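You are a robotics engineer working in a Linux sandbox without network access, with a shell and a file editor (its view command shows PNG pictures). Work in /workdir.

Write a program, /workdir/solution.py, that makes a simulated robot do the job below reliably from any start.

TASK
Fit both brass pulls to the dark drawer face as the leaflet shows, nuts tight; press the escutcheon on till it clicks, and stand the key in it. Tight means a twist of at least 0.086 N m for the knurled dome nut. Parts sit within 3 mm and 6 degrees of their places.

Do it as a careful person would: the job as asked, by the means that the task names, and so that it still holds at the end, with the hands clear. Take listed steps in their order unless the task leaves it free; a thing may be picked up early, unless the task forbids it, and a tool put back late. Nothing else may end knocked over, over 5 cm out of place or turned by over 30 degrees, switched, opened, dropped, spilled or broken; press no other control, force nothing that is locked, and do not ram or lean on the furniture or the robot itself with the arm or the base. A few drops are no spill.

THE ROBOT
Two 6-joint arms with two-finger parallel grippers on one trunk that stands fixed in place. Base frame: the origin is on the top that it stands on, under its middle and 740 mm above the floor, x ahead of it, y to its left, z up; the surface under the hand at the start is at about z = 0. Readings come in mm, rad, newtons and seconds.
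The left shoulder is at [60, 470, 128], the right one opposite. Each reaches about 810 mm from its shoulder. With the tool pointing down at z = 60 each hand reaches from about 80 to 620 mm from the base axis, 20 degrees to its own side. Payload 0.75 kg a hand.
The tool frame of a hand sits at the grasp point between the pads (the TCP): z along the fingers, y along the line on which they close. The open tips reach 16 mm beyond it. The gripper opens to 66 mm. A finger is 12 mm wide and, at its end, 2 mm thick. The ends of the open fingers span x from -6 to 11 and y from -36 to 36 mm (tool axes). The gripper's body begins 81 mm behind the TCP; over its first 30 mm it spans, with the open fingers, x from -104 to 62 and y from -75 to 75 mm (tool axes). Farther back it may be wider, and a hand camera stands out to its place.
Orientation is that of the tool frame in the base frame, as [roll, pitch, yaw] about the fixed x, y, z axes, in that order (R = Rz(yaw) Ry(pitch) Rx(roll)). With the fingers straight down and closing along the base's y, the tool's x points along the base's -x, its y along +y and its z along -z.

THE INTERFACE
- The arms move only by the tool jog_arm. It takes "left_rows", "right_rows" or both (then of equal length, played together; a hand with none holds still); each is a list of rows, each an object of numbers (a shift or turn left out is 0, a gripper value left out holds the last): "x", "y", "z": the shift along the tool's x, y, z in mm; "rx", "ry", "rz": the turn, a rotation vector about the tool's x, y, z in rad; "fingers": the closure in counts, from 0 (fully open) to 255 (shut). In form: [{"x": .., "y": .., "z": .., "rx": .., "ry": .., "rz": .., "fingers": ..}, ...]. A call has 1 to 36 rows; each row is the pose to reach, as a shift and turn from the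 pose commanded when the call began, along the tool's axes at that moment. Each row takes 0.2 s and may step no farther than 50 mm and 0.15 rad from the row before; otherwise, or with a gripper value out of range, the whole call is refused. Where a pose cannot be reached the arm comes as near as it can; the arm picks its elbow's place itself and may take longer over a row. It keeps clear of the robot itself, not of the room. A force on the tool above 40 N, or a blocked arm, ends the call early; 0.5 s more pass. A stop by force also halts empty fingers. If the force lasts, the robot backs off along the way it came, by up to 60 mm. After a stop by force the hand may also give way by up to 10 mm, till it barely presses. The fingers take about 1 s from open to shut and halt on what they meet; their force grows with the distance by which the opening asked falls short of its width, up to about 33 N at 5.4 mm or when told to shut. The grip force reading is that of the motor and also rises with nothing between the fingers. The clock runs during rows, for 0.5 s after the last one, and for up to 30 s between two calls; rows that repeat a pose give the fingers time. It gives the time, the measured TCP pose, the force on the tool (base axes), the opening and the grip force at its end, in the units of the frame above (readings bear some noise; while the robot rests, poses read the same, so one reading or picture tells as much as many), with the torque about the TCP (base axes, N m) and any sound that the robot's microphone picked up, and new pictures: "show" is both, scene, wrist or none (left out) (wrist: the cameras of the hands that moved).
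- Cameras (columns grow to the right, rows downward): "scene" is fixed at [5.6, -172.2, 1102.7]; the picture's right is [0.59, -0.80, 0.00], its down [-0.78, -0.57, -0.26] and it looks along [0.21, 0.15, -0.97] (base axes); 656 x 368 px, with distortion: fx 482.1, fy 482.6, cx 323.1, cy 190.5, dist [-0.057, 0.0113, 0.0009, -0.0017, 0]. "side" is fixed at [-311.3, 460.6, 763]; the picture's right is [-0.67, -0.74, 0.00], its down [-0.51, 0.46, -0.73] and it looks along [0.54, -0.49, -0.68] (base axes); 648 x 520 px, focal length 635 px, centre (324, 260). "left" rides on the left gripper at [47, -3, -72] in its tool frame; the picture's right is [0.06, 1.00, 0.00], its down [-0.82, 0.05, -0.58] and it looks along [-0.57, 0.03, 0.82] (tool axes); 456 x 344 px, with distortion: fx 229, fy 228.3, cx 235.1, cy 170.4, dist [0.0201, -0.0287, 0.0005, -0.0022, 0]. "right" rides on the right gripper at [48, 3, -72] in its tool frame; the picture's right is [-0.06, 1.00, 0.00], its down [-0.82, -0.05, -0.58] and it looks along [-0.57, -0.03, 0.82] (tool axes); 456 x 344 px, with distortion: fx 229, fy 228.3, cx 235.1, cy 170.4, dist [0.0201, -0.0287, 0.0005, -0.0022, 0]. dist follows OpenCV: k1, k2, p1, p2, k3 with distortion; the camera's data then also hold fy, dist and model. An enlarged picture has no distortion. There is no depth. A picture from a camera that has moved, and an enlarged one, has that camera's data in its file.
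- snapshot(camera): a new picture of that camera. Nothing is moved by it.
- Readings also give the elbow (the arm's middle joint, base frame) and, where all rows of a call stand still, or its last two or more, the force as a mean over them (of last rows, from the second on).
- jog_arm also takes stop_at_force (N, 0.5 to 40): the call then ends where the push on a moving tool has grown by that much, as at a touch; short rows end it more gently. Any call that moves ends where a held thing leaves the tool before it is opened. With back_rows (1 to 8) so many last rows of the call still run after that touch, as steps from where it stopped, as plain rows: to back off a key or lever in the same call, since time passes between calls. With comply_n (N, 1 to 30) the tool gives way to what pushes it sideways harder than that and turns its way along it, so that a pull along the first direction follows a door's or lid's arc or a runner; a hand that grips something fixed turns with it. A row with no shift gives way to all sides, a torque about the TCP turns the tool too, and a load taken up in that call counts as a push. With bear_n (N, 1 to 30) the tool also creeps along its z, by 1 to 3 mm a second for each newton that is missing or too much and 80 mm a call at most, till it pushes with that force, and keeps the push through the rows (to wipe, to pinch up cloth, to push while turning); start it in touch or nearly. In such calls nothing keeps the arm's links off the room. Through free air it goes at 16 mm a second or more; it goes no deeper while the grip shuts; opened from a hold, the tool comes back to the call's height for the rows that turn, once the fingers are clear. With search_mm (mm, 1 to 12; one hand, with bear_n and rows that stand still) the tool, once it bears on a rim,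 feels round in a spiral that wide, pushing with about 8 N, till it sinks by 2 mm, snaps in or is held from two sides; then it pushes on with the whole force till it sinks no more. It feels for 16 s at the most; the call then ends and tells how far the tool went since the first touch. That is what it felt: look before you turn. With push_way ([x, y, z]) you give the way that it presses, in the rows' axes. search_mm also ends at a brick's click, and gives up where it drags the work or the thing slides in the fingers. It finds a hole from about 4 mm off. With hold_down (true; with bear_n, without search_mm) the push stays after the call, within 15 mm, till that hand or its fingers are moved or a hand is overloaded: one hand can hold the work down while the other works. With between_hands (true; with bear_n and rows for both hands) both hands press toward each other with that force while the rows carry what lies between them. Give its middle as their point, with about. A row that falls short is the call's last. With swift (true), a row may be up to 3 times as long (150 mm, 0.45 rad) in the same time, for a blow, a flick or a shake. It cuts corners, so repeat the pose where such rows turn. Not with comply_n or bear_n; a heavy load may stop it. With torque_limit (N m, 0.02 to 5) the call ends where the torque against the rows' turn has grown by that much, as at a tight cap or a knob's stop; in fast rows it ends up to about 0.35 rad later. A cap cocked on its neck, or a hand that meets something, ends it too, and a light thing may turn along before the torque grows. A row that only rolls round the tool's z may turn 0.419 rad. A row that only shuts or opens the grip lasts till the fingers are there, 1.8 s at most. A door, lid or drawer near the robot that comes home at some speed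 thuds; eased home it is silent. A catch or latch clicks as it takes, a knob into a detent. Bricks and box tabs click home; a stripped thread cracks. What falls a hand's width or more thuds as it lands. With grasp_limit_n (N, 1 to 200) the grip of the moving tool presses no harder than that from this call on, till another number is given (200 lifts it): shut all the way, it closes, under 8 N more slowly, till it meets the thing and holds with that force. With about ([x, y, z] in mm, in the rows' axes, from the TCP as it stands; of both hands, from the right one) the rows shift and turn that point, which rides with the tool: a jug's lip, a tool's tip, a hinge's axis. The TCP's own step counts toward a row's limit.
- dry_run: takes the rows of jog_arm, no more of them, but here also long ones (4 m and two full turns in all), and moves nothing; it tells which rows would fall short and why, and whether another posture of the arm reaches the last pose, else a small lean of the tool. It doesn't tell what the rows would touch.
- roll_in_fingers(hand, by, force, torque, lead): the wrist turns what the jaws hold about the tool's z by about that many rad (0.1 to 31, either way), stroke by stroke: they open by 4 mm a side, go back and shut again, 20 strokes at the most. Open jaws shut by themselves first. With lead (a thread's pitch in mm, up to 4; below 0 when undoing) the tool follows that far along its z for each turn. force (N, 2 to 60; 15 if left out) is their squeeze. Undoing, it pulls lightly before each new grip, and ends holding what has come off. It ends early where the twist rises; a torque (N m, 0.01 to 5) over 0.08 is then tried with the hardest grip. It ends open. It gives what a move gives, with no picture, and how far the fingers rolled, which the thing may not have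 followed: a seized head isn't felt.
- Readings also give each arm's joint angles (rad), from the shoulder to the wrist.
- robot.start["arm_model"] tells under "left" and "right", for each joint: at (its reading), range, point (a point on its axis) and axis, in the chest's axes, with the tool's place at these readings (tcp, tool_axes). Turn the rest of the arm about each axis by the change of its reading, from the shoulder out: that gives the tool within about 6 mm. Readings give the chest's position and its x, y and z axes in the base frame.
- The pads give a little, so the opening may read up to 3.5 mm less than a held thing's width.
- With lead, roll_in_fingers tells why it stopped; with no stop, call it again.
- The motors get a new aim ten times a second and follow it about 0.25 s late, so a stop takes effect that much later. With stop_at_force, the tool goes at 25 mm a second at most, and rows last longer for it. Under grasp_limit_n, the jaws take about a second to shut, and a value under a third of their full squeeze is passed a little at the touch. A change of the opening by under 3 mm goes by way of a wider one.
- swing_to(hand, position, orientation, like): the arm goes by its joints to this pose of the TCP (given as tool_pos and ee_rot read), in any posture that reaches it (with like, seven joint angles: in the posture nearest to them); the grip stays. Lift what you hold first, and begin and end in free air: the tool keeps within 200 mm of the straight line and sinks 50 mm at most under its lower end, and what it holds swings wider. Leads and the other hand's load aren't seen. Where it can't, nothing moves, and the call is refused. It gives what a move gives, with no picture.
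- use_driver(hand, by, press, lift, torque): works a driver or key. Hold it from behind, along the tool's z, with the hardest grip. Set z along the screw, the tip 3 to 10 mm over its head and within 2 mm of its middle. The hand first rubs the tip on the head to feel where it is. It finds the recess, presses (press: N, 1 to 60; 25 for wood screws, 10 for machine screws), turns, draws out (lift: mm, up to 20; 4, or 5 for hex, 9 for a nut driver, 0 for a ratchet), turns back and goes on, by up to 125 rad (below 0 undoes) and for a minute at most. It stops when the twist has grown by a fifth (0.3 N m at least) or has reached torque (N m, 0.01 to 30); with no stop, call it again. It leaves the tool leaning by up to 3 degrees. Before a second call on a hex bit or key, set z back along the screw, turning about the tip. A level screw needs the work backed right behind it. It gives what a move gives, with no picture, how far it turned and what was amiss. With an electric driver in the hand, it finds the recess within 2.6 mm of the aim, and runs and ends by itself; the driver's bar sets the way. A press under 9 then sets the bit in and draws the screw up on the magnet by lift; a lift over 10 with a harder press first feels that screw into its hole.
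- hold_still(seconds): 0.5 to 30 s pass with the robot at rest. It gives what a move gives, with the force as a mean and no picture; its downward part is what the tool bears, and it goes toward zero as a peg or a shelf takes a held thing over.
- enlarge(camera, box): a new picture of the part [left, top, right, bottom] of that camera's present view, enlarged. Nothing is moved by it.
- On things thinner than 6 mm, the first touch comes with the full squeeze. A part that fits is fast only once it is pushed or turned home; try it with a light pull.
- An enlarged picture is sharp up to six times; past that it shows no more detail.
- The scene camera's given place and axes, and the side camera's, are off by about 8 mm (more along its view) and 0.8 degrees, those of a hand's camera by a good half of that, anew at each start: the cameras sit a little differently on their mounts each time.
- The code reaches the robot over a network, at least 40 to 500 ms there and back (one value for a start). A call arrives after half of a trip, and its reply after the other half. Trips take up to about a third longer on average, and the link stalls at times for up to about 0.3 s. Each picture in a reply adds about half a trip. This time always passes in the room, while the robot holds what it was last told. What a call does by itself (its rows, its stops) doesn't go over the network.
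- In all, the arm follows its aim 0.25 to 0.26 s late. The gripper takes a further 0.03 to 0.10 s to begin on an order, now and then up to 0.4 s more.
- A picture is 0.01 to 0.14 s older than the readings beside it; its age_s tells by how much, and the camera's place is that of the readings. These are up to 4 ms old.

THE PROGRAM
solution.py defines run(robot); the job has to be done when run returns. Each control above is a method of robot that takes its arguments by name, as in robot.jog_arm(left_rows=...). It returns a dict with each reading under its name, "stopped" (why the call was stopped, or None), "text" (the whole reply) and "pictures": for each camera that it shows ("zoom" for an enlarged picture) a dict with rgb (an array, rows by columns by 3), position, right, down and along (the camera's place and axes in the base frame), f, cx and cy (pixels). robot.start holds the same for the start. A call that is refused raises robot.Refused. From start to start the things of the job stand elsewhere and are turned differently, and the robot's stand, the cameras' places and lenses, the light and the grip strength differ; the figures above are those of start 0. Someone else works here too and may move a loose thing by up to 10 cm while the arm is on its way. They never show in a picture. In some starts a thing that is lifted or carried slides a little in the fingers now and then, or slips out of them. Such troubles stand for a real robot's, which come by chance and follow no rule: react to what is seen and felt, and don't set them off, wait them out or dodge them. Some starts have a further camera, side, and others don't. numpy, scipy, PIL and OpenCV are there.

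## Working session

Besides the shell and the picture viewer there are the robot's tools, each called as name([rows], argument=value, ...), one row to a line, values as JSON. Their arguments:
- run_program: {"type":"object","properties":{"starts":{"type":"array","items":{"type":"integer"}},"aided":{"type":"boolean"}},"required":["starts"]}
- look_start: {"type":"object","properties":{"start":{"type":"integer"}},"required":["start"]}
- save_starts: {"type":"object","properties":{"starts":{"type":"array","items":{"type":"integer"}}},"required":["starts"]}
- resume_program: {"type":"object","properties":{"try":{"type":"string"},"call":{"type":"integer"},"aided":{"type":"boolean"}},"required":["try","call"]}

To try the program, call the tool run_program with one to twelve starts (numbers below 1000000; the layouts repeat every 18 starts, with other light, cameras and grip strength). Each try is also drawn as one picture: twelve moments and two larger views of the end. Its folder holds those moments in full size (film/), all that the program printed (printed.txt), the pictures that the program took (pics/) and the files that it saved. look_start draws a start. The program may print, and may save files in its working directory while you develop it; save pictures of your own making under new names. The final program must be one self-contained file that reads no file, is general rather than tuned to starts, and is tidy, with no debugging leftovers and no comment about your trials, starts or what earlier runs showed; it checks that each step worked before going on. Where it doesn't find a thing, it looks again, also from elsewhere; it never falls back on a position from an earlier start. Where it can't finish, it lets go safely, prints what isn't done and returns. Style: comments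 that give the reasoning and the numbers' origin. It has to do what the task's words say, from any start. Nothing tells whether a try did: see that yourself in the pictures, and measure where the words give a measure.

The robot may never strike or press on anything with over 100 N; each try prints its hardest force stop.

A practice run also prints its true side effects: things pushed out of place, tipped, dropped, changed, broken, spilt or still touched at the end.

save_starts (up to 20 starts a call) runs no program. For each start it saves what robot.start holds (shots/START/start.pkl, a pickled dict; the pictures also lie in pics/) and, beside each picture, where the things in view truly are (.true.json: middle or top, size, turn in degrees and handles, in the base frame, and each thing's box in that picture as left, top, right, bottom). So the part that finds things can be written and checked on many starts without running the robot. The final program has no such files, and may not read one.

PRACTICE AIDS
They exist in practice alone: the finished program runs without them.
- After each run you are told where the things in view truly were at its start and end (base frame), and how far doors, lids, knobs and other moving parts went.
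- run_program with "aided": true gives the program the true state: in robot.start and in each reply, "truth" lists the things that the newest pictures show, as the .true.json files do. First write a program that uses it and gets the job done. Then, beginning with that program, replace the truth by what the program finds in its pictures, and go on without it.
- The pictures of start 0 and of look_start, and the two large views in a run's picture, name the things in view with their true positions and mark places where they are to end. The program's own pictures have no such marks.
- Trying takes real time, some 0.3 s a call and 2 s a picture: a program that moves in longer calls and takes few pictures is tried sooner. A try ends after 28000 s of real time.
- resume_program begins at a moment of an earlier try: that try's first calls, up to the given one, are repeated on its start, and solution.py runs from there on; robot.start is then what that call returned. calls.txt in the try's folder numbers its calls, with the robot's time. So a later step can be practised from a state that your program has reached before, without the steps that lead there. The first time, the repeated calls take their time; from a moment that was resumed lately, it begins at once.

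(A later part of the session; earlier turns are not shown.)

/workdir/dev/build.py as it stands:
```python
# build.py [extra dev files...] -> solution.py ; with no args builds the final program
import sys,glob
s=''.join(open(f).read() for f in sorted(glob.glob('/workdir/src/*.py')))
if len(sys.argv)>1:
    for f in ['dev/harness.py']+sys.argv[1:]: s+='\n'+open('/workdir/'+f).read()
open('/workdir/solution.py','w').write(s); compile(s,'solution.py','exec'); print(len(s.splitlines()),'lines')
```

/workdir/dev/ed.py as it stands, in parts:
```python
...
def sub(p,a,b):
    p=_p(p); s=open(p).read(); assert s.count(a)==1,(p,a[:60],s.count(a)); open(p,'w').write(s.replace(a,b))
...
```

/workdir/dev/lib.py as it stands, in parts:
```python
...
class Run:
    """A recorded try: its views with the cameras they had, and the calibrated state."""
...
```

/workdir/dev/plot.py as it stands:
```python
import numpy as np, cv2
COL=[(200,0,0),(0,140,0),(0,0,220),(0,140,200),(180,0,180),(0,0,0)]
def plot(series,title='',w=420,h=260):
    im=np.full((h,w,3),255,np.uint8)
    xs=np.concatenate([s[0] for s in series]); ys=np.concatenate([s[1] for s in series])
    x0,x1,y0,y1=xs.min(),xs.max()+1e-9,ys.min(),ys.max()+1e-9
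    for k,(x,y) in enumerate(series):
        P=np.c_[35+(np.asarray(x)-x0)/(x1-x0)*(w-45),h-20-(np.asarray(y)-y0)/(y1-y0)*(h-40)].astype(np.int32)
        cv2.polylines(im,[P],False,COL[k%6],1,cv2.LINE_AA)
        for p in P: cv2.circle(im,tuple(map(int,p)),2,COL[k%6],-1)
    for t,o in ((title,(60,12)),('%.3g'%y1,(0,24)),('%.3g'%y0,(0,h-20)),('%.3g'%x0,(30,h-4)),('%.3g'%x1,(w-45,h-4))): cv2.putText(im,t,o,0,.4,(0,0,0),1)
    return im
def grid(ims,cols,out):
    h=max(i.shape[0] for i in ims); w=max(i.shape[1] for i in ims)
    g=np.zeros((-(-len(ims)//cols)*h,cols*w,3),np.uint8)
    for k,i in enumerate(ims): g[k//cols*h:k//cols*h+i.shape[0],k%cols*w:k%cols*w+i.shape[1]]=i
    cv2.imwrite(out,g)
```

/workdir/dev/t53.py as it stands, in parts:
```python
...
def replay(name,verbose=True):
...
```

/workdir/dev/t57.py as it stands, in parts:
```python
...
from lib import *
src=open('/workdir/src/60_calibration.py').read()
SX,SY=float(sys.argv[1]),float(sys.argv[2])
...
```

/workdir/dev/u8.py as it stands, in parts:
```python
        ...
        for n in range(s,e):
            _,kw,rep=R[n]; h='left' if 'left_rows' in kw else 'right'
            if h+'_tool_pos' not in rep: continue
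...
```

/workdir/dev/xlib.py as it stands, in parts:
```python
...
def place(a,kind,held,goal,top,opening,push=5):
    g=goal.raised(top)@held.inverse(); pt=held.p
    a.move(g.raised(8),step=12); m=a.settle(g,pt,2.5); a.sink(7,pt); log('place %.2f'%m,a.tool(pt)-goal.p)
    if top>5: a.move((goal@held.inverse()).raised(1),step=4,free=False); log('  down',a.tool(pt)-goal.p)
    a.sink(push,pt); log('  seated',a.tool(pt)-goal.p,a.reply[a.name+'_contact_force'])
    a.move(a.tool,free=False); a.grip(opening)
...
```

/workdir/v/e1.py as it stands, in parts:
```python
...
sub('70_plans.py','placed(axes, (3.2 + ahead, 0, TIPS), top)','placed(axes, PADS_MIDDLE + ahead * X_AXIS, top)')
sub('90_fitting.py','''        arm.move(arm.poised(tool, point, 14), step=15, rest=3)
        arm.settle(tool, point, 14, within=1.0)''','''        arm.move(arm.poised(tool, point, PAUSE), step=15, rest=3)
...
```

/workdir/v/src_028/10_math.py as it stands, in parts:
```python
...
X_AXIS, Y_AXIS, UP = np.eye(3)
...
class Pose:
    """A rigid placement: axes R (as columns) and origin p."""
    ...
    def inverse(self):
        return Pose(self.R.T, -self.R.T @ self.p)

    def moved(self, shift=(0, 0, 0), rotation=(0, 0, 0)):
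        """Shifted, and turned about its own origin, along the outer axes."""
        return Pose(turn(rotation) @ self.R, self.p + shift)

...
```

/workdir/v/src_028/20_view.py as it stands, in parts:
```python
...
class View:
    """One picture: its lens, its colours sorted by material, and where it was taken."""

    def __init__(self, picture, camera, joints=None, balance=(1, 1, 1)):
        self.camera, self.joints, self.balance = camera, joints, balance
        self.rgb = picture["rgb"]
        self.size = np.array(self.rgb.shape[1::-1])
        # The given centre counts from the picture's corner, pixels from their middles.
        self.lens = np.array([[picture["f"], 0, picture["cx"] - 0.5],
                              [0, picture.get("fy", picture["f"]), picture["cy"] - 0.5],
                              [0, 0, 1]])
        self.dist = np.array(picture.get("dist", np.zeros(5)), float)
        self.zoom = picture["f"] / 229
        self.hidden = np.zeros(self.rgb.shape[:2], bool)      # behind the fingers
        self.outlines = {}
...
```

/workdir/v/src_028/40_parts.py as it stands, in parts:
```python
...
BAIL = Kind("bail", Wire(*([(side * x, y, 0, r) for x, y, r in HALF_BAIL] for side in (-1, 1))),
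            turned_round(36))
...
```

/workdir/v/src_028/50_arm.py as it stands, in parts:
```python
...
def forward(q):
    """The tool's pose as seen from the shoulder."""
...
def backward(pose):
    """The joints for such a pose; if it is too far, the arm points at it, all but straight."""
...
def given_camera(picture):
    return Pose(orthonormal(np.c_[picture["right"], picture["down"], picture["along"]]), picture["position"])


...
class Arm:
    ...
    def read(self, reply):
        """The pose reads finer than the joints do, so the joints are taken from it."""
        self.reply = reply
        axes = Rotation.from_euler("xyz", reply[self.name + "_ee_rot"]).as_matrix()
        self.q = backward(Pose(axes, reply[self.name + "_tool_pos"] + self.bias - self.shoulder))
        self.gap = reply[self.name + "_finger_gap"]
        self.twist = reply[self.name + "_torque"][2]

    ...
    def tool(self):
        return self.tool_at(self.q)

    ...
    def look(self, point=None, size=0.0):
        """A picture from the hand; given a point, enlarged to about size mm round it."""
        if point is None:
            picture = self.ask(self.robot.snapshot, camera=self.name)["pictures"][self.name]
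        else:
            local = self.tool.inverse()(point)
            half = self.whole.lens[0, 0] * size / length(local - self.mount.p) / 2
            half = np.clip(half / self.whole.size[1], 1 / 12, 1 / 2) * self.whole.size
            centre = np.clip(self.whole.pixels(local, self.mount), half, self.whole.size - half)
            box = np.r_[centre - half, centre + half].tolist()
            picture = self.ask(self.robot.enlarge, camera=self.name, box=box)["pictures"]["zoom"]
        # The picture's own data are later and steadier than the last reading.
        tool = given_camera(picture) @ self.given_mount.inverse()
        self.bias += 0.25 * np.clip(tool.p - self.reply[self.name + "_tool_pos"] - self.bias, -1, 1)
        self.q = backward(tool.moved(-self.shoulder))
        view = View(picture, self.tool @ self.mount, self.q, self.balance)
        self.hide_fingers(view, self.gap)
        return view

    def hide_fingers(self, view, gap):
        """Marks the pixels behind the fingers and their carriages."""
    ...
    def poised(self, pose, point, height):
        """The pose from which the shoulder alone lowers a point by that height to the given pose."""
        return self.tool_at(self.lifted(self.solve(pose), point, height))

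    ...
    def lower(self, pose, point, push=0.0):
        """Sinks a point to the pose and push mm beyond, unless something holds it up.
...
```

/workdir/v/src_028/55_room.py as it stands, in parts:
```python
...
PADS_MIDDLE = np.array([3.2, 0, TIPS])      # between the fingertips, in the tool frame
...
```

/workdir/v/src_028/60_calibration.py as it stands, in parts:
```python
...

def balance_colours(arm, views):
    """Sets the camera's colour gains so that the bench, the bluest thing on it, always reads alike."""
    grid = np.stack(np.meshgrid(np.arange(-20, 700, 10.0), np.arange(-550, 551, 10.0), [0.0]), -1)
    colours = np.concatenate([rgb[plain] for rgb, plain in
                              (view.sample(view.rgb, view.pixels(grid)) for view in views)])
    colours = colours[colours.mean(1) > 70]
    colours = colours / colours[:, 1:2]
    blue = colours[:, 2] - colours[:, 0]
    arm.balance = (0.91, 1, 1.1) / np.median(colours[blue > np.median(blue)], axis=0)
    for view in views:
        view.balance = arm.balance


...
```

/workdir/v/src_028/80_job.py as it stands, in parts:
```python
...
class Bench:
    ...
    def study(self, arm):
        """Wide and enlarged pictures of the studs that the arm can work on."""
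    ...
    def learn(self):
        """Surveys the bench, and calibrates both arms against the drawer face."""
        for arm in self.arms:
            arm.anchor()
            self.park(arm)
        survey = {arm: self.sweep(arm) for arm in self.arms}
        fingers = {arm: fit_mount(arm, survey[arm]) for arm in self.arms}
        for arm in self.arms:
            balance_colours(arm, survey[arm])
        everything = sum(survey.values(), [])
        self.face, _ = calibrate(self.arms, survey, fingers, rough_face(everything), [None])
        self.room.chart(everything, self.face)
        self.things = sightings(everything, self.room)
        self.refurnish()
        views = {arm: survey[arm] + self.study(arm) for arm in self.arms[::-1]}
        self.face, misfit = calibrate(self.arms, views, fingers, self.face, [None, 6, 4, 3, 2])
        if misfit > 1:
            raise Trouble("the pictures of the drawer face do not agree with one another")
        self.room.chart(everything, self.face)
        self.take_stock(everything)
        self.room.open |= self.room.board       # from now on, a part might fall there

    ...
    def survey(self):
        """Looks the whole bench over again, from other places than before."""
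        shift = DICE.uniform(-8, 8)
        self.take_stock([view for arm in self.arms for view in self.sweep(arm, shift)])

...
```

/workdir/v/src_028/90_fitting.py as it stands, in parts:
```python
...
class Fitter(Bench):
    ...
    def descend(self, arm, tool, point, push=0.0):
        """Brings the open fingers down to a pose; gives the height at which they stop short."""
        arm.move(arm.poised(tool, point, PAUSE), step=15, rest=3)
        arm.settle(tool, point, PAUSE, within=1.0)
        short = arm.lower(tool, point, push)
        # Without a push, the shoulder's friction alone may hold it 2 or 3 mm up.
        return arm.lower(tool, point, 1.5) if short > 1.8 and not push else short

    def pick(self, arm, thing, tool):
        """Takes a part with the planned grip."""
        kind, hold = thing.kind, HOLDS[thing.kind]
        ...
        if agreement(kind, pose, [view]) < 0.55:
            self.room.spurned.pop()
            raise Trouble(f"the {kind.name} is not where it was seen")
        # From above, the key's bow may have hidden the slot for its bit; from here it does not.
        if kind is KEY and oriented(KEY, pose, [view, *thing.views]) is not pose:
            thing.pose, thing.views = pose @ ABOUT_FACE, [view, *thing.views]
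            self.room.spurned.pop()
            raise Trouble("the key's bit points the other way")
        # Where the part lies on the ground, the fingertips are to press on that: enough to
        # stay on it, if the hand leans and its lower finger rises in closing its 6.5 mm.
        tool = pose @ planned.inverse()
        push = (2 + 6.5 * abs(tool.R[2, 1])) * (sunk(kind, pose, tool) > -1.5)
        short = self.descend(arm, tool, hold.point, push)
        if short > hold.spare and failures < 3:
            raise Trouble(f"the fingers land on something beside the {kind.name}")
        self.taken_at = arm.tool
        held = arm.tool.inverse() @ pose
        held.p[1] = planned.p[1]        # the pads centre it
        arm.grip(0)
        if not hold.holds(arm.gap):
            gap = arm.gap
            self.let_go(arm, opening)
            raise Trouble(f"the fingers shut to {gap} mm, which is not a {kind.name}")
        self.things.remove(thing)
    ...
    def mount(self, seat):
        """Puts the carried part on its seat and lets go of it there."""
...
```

```bash
cd /workdir && cat > dev/e40.py <<'EOF'
import sys; sys.path.insert(0,'dev')
from ed import *
sub('50_arm.py','''        tool = given_camera(picture) @ self.given_mount.inverse()
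        self.bias += 0.25 * np.clip(tool.p - self.reply[self.name + "_tool_pos"] - self.bias, -1, 1)
        self.q = backward(tool.moved(-self.shoulder))
        view = View(picture, self.tool @ self.mount, self.q, self.balance)
        self.hide_fingers(view, self.gap)
        return view
''','''        tool = given_camera(picture) @ self.given_mount.inverse()
        bias = tool.p - self.reply[self.name + "_tool_pos"]
        self.bias += 0.25 * np.clip(bias - self.bias, -1, 1)
        self.q = backward(tool.moved(-self.shoulder))
        view = View(picture, self.tool @ self.mount, self.q, self.balance, bias)
        self.hide_fingers(view, self.gap)
        return view
''')
sub('20_view.py','''    """One picture: its lens, its colours sorted by material, and where it was taken."""

    def __init__(self, picture, camera, joints=None, balance=(1, 1, 1)):
        self.camera, self.joints, self.balance = camera, joints, balance
''','''    """One picture: its lens, its colours sorted by material, and where it was taken."""

    def __init__(self, picture, camera, joints=None, balance=(1, 1, 1), bias=None):
        self.camera, self.joints, self.balance = camera, joints, balance
        self.bias = bias        # where its data put the tool, less the position reading
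''')
sub('60_calibration.py','''def balance_colours(arm, views):''','''def reconcile(arm, views):
    """Makes the pictures' data agree with the position readings, and corrects the views' joints.

    The data may have the camera some millimetres along its view from its usual place.
    That error turns with the wrist, which tells it from the readings' steady bias."""
    along = arm.given_mount.R[:, 2]
    slopes = np.concatenate([np.c_[forward(view.joints).R @ along, np.eye(3)] for view in views])
    shift, *bias = np.linalg.lstsq(slopes, np.concatenate([view.bias for view in views]), rcond=None)[0]
    arm.given_mount, arm.bias = arm.given_mount.moved(shift * along), np.array(bias)
    for view in views:
        view.joints = backward(forward(view.joints) @ Pose(p=-shift * along))


def balance_colours(arm, views):''')
sub('80_job.py','''        views = {arm: survey[arm] + self.study(arm) for arm in self.arms[::-1]}
''','''        views = {arm: survey[arm] + self.study(arm) for arm in self.arms[::-1]}
        for arm in self.arms:
            reconcile(arm, views[arm])
''')
sub('90_fitting.py','''        short = arm.lower(tool, point, push)
        # Without a push, the shoulder's friction alone may hold it 2 or 3 mm up.
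        return arm.lower(tool, point, 1.5) if short > 1.8 and not push else short
''','''        short = arm.lower(tool, point, push)
        if push and short < 0.5 - push:     # the ground is lower than it was taken to be
            return arm.lower(tool, point, push + 3)
        # Without a push, the shoulder's friction alone may hold it 2 or 3 mm up.
        return arm.lower(tool, point, 1.5) if short > 1.8 and not push else short
''')
EOF
python dev/e40.py && python dev/u10.py 028 | tail -70; cat dev/u10.py
```

```text
61  143 back l r365 z18.9 t24/21 10>1.1:1 5>1.2:10          44.9 ok
84  139 back l r212 z19.0 t22/20 4>0.2:5 4>0.2:10           45.0 ok
52  271 back l r245 z18.4 t23/20 5>0.5:8 5>0.4:11           45.3 ok
77  113 back l r278 z17.0 t19/16 6>1.4:1 5>0.4:11           45.3 ok
59  113 back l r279 z17.2 t20/17 6>0.9:6 5>0.7:16           44.2 ok
66  587 bail l r324 z 3.0 t 3/ 2 8>-2.6:3 -0>-2.2:-4        6.9 ok
66  427 bail l r190 z 6.6 t10/10 3>1.0:1 1>0.0:0            0.2  the fingers shut to 0.2 mm, w
66  529 bail l r521 z 2.5 t 3/ 3 16>-4.2:0                  4.2 ok
54  510 bail r r458 z 4.0 t 0/ 0 17>-0.8:2 1>-1.0:1         7.0 ok
66  490 bail l r168 z 3.0 t 3/ 3 4>0.7:1 3>-2.6:1           6.5 ok
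66  509 bail l r525 z 4.0 t 0/ 0 16>1.5:1                   0.4  the fingers shut to 0.4 mm, w
65  270 bail r r575 z 2.1 t 3/ 3 16>0.0:2                   6.9 ok
68  307 bail l r459 z 4.0 t 0/ 0 15>-0.8:2                  7.0 ok
59  323 bail r r487 z 4.0 t 0/ 0 16>-0.5:3                  7.0 ok
61  218 bail r r522 z 2.4 t 3/ 3 15>-0.8:3                  7.1 ok
66  551 bail l r379 z 4.0 t 0/ 0 13>2.4:2 4>-2.0:3          6.6 ok
59  307 bail l r324 z 3.3 t 1/ 1 6>1.1:2 3>-0.8:4           6.9 ok
62  223 bail r r554 z 2.5 t 3/ 3 17>-0.4:4                  6.5 ok
68  356 bail r r475 z 4.0 t 0/ 0 16>-1.0:4                  6.9 ok
77  264 bail r r476 z 4.0 t 0/ 0 16>-0.5:3 2>-0.5:4         7.0 ok
62  196 bail l r317 z 3.0 t 2/ 2 6>1.5:2 4>-0.9:5           7.0 ok
77  330 bail r r425 z 1.9 t 4/ 4 13>1.7:2 4>-0.7:5          6.9 ok
52  516 bail r r419 z 2.3 t 3/ 3 16>-0.6:4 2>-0.6:6         7.2 ok
53  226 bail l r486 z 2.9 t 3/ 3 17>-0.7:6                  6.9 ok
53  256 bail r r549 z 2.9 t 3/ 3 17>-0.2:6                  6.8 ok
65  236 bail l r298 z 2.5 t 3/ 3 8>3.3:1 6>-0.5:6           7.0 ok
52  485 bail l r168 z 2.0 t 3/ 3 3>-0.8:1 2>-1.0:7          3.6 ok
77  248 bail l r324 z 2.8 t 2/ 2 6>-0.5:3 2>-0.5:7          6.9 ok
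84  231 bail l r326 z 3.1 t 3/ 3 8>3.9:2 6>-0.6:9           6.9 ok
54  493 bail l r303 z 2.2 t 3/ 3 7>-0.5:8 2>-0.5:11         7.0 ok
54  234 bail l r160 z 2.0 t 3/11 3>4.6:2 3>4.2:12           None  the fingers land on something
54  334 bail l r158 z 2.1 t 4/11 3>5.2:2 3>4.2:12           None  the fingers land on something
52  424 bail l r168 z 2.0 t 5/ 5 3>5.1:8 3>5.1:14           None  the fingers land on something
54  436 bail l r155 z 1.8 t 3/ 3 3>8.4:3 3>7.3:14           0.0  the fingers shut to 0.0 mm, w
54  459 bail l r153 z 1.7 t 2/ 2 3>0.5:9 3>0.3:16           7.0 ok
54  254 bail l r158 z 1.9 t 3/ 3 3>7.3:8 3>7.3:18           None  the fingers land on something
54  414 bail l r156 z 1.9 t 3/15 3>3.9:9 3>3.6:20           0.3  the fingers shut to 0.3 mm, w
66  453 bail l r171 z 3.4 t 3/ 3 3>2.6:16 3>2.6:20          0.0  the fingers shut to 0.0 mm, w
53  204 bail l r396 z19.7 t19/ 8 11>-0.0:1 -0>0.0:-3        7.0 ok
66  403 bail l r189 z 8.2 t10/10 3>0.4:1 0>-0.9:-1          0.0  the fingers shut to 0.0 mm, w
66  265 bail l r197 z16.8 t16/16 3>1.5:0 2>-1.0:0           0.0  the left arm stopped: stopped
66  380 bail l r195 z15.6 t20/10 4>1.8:2 2>-0.4:0           0.0  the fingers shut to 0.0 mm, w
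84  192 bail l r198 z17.9 t16/16 3>2.7:2 3>0.6:1            6.8 ok
84  305 bail l r537 z40.5 t 0/ 0 14>-1.4:2                  7.0 ok
52  398 bail l r320 z15.7 t10/10 7>6.2:1 6>-0.4:3           7.1 ok
84  381 bail l r536 z41.3 t 2/ 2 17>-0.2:3                  6.5 ok
61  185 bail l r210 z 8.6 t 9/ 9 5>-0.1:0 2>-1.0:6          7.1 ok
68  340 bail l r366 z10.6 t 4/ 4 12>3.4:5 6>1.3:6           6.8 ok
59  282 bail l r366 z11.9 t18/18 4>2.0:4 4>1.9:7            6.8 ok
65  211 bail l r345 z14.8 t16/ 2 3>2.3:4 4>2.2:8            3.0 ok
77  212 bail l r366 z11.5 t17/17 3>2.6:6 4>2.5:9            6.8 ok
68  286 bail l r186 z 8.5 t 8/ 4 3>-0.9:6 1>-1.0:12         6.8 ok
66 1364 escu l r500 z 0.2 t 0/ 0 17>-2.0:1                  36.4 ok
84 1100 escu l r485 z 0.0 t 0/ 0 17>-0.2:1                  36.3 ok
66 1339 escu l r484 z 0.0 t 0/ 0 16>-0.3:2                  0.1  the fingers shut to 0.1 mm, w
65 1106 escu l r494 z 0.0 t 0/ 0 16>-0.6:4                  36.6 ok
52 1268 escu l r462 z 0.0 t 0/ 0 16>-0.1:6 2>-0.1:6         36.9 ok
59 1052 escu r r343 z19.7 t 2/ 2 9>7.8:1 8>0.1:1            36.3 ok
61  895 escu r r329 z19.6 t 2/ 2 8>6.0:0 6>0.2:1            36.7 ok
53  892 escu r r301 z20.3 t 2/ 2 7>3.8:3 4>1.3:2            36.1 ok
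77 1121 escu r r343 z20.3 t 1/ 1 8>6.5:3 6>-0.6:2           36.6 ok
52 1186 escu r r359 z 9.4 t 2/ 2 10>7.3:2 10>0.1:3          36.6  the right arm stopped: stoppe
52 1252 escu r r360 z 9.1 t 1/ 1 10>6.4:0 8>-0.3:3          44.6 ok
84 1082 escu r r401 z 9.9 t 1/ 1 12>3.4:1 6>-0.1:3          36.5 ok
62  887 escu r r299 z 9.6 t 1/ 1 6>3.6:1 6>-0.0:4           36.4 ok
68 1035 escu r r318 z 9.2 t 1/ 1 7>2.7:1 5>0.2:4            36.4 ok
65 1089 escu r r343 z 9.7 t 1/ 1 8>0.9:2 3>0.1:5            45.0 ok
66 1322 escu r r405 z 9.9 t 1/ 1 12>3.7:2 6>0.2:6           36.7 ok
54 1137 escu r r250 z10.1 t 2/ 2 5>0.5:1 3>0.3:11           36.3 ok
65 1072 escu r r343 z 9.7 t 2/ 2 9>7.8:2 9>7.1:13           None  the fingers land on something
# flat picks: depth reached, force, outcome
import re,glob,sys,numpy as np
rows=[]
for pat in sys.argv[1:]:
  for f in sorted(glob.glob('/workdir/runs/%s_start*/log.txt'%pat)):
    L=open(f).read().splitlines(); cur=None
    for l in L:
        m=re.search(r'PICK (\w+) (\w+) \[(.*?)\] y(\S+) t(\d+) tool t(\S+)',l)
        if m: cur=dict(run=f.split('/')[-2][-2:],n=l.split()[0][1:],kind=m[1],arm=m[2],p=np.array(m[3].split(),float),t=int(m[5]),tt=int(m[6]),sinks=[],left=None); continue
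        if not cur: continue
        m=re.search(r'sink (\S+) \[(.*?)\] \[(.*?)\]',l)
        if m: cur['sinks'].append((float(m[1]),float(m[2].split()[2]),int(m[3].split()[2])))
        m=re.search(r'shut (\S+)',l)
        if m and 'TROUBLE' not in l: cur['gap']=float(m[1])
        if 'TROUBLE' in l or ' held [' in l:
            cur['out']='ok' if ' held [' in l else l.split('TROUBLE')[1][:40]; rows.append(cur); cur=None
for r in sorted(rows,key=lambda r:(r['kind'],r['p'][2]>7,r['sinks'][-1][2] if r['sinks'] else 0)):
    if r['kind'] in('backplate','bail','escutcheon') and r['sinks']:
        sh=np.array([60,470 if r['arm']=='left' else -470]); rad=np.linalg.norm(r['p'][:2]-sh)
        print(r['run'],r['n'].rjust(4),r['kind'][:4],r['arm'][0],'r%3.0f z%4.1f t%2d/%2d'%(rad,r['p'][2],r['t'],r['tt']),' '.join('%.0f>%.1f:%d'%s for s in r['sinks'][-2:]).ljust(26),r.get('gap'),r['out'][:30])
```

```bash
cd /workdir && cat > dev/t62.py <<'EOF'
from lib import *
import t53
_cal=t53.calibrate
def go(name,fix):
    r0=Run(name)
    def cal(arms,views,fingers,face,rounds):
        if fix and len(rounds)>1:
            for a in arms:
                for v in views[a]:
                    k=max(i for i in range(v.n) if a.name+'_tool_pos' in r0.R[i][2])
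                    v.bias=forward(v.joints).p+a.shoulder-r0.R[k][2][a.name+'_tool_pos']
                reconcile(a,views[a]); print(a.name,a.given_mount.p,a.bias)
        return _cal(arms,views,fingers,face,rounds)
    t53.calibrate=cal
    r,arms,views,fingers,face,m,alone=t53.replay(name,False)
    print('fix',fix,'misfit %.3f'%m,face.p,[ (a.mount.p.round(1),(a.base.p-a.shoulder).round(1)) for a in arms])
    # tips at the recorded low picks, from the plain readings
    out=[]
    for k in map(int,sys.argv[2].split(',')):
        rep=next(r0.R[i][2] for i in range(k,k+30) if r0.R[i][1].get('left_rows',[{}])[0].get('fingers')==255)
        a=arms[0]
        if not fix: a.bias=np.array([d for d in r0.D if d['tag']=='state'][0]['arms'][0][5])
        a.read(rep); out.append(a.tool(PADS_MIDDLE))
    print(np.array(out))
for fix in (0,1): go(sys.argv[1],fix)
EOF
python dev/t62.py 028_start66 509,529,587,1339,1364
```

```text
fix 0 misfit 0.156 [310.93 108.5   36.  ] [(array([ 52.3,  -4.2, -86.4]), array([-3.6,  3.8, -1. ])), (array([ 43.5,   2.9, -66.8]), array([12.3,  0. , -0.3]))]
[[143.85 -53.7    4.47]
 [151.1  -67.91  -3.43]
 [186.47 184.48  -0.92]
 [183.34   1.62  -1.92]
 [184.02 -16.29  -2.72]]
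left [ 45.82  -2.75 -69.31] [-0.39  0.57 -0.52]
right [ 47.66   2.86 -71.93] [0.2  0.19 0.4 ]
fix 1 misfit 0.144 [310.78 108.37  36.  ] [(array([ 51.5,  -3.9, -82.7]), array([-2.7,  3.8, -0.1])), (array([ 43.4,   2.9, -66.9]), array([11.6, -0.1, -0.2]))]
[[143.35 -53.6    8.14]
 [150.59 -67.85   0.26]
 [186.25 184.59   2.53]
 [182.91   1.69   1.66]
 [183.57 -16.23   0.88]]
```

```bash
cd /workdir && grep -n TRAY_HEIGHT src/40_parts.py src/30_shapes.py src/65_finding.py | head -3; awk -F'[][ ]' '$2>=225 && $2<=480' runs/028_start54/log.txt | grep -E "PICK|settle|sink|TROUBLE|held|shut|fit pick" | cut -c1-130 | head -80
```

```text
src/40_parts.py:14:TRAY_HEIGHT, REST_HEIGHT = 9.0, 19.0        # the trays, and the wooden rests on them
src/65_finding.py:109:    return [0.0] * bool(brown < 0.75) + [TRAY_HEIGHT, REST_HEIGHT] * bool(brown > 0.25)
[234 340]  PICK bail left [171.5 354.8   2. ] y79 t3 tool t11 q5 -0.3
[239 369]    fit pick bail [171.8 354.7   2.2] y79 t3 0.95
[240 372]    settle in 0 [ 6.9 -3.  12.3]
[241 374]    sink 3.0 [ 5.7 -2.6  8.1] [-2  1  1]
[242 376]    sink 3.0 [ 3.9 -0.9  4.6] [-1  1  2]
[243 377]    sink 3.0 [ 3.8 -1.1  4.2] [-2  3 12]
[243 377] TROUBLE the fingers land on something beside the bail
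[254 390]  PICK bail left [168.5 355.3   1.9] y80 t3 tool t3 q5 -2.2
[259 402]    fit pick bail [168.8 355.4   2. ] y80 t3 0.95
[260 406]    settle in 0 [ 5.5 -4.5 11.7]
[261 407]    sink 3.0 [ 4.8 -4.1  9.1] [0 0 2]
[262 409]    sink 3.0 [ 4.2 -3.6  7.3] [0 0 8]
[263 411]    sink 3.0 [ 4.4 -3.7  7.3] [-7  4 18]
[263 411] TROUBLE the fingers land on something beside the bail
[334 425]  PICK bail left [169.  355.3   2.1] y80 t4 tool t11 q5 -0.3
[338 458]    fit pick bail [169.  355.3   2.1] y80 t4 0.96
[341 464]    settle in 2 [ 6.8 -4.8 11.9]
[342 466]    sink 3.0 [ 4.8 -4.   8.1] [-2  1  1]
[343 468]    sink 3.0 [ 3.6 -3.6  5.2] [0 0 2]
[344 469]    sink 3.0 [ 4.  -3.7  4.2] [-1  1 12]
[344 469] TROUBLE the fingers land on something beside the bail
[414 482]  PICK bail left [166.5 355.4   1.9] y81 t3 tool t15 q5 0.5
[418 514]    fit pick bail [166.4 355.6   1.9] y81 t3 0.97
[419 517]    settle in 0 [ 3.6 -6.3 11.5]
[420 518]    sink 3.1 [ 1.9 -4.9  7. ] [0 3 0]
[421 520]    sink 3.1 [ 1.4 -3.9  3.9] [-2  3  9]
[422 522]    sink 3.1 [ 1.6 -4.   3.6] [-4  3 20]
[423 523]    shut 0.3
[425 526] TROUBLE the fingers shut to 0.3 mm, which is not a bail
[436 540]  PICK bail left [165.5 356.7   1.8] y80 t3 tool t3 q5 -2.2
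[440 550]    fit pick bail [165.4 356.8   1.9] y80 t3 0.95
[441 553]    settle in 0 [ 5.9 -4.9 13.4]
[442 555]    sink 3.0 [ 5.1 -4.  11.2] [1 1 3]
[443 556]    sink 3.0 [ 3.9 -3.2  8.4] [1 0 3]
[444 558]    sink 3.0 [ 3.9 -3.   7.3] [-5  6 14]
[445 560]    shut 0.0
[447 563] TROUBLE the fingers shut to 0.0 mm, which is not a bail
[459 580]  PICK bail left [162.2 356.1   1.7] y80 t2 tool t2 q5 -2.2
[464 594]    fit pick bail [162.3 356.5   1.8] y80 t2 0.95
[466 599]    settle in 1 [ 6.4 -6.3 13.6]
[467 601]    sink 3.0 [ 5.3 -7.  10.2] [2 0 1]
[468 602]    sink 3.0 [ 4.4 -5.7  7.7] [-2  1  7]
[469 604]    sink 3.0 [ 3.5 -4.6  5.5] [ 0 -2  3]
[470 606]    sink 3.0 [ 1.3 -2.4  1.8] [1 1 2]
[471 607]    sink 3.0 [ 0.9 -2.2  0.5] [-1  0  9]
[472 609]    sink 2.8 [ 1.  -2.2  0.3] [-3  3 16]
[473 610]    shut 7.0
[474 612]   held [ 1.1 38.  12.3] y-180 t179 gap 6.8 32.9
[480 626]    settle in 2 [-0.1 -0.5  3.9]
```

```bash
cd /workdir && cat > dev/e41.py <<'EOF'
import sys; sys.path.insert(0,'dev')
from ed import *
sub('90_fitting.py','''        # Where the part lies on the ground, the fingertips are to press on that: enough to
        # stay on it, if the hand leans and its lower finger rises in closing its 6.5 mm.
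        tool = pose @ planned.inverse()
''','''        tool = pose @ planned.inverse()
        if kind is BAIL:    # the shoulder's arc slants, and is to be centred where it passes the wire, 4 mm up
            tool = tool @ Pose(p=-Y_AXIS * tool.inverse()(arm.poised(tool, hold.point, 4).p)[1])
        # Where the part lies on the ground, the fingertips are to press on that: enough to
        # stay on it, if the hand leans and its lower finger rises in closing its 6.5 mm.
''')
EOF
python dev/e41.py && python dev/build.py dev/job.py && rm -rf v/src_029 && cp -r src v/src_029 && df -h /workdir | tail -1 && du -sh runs
```

```text
2717 lines
/dev/vda        252G  4.2G   77G   6% /
2.7G	runs
```

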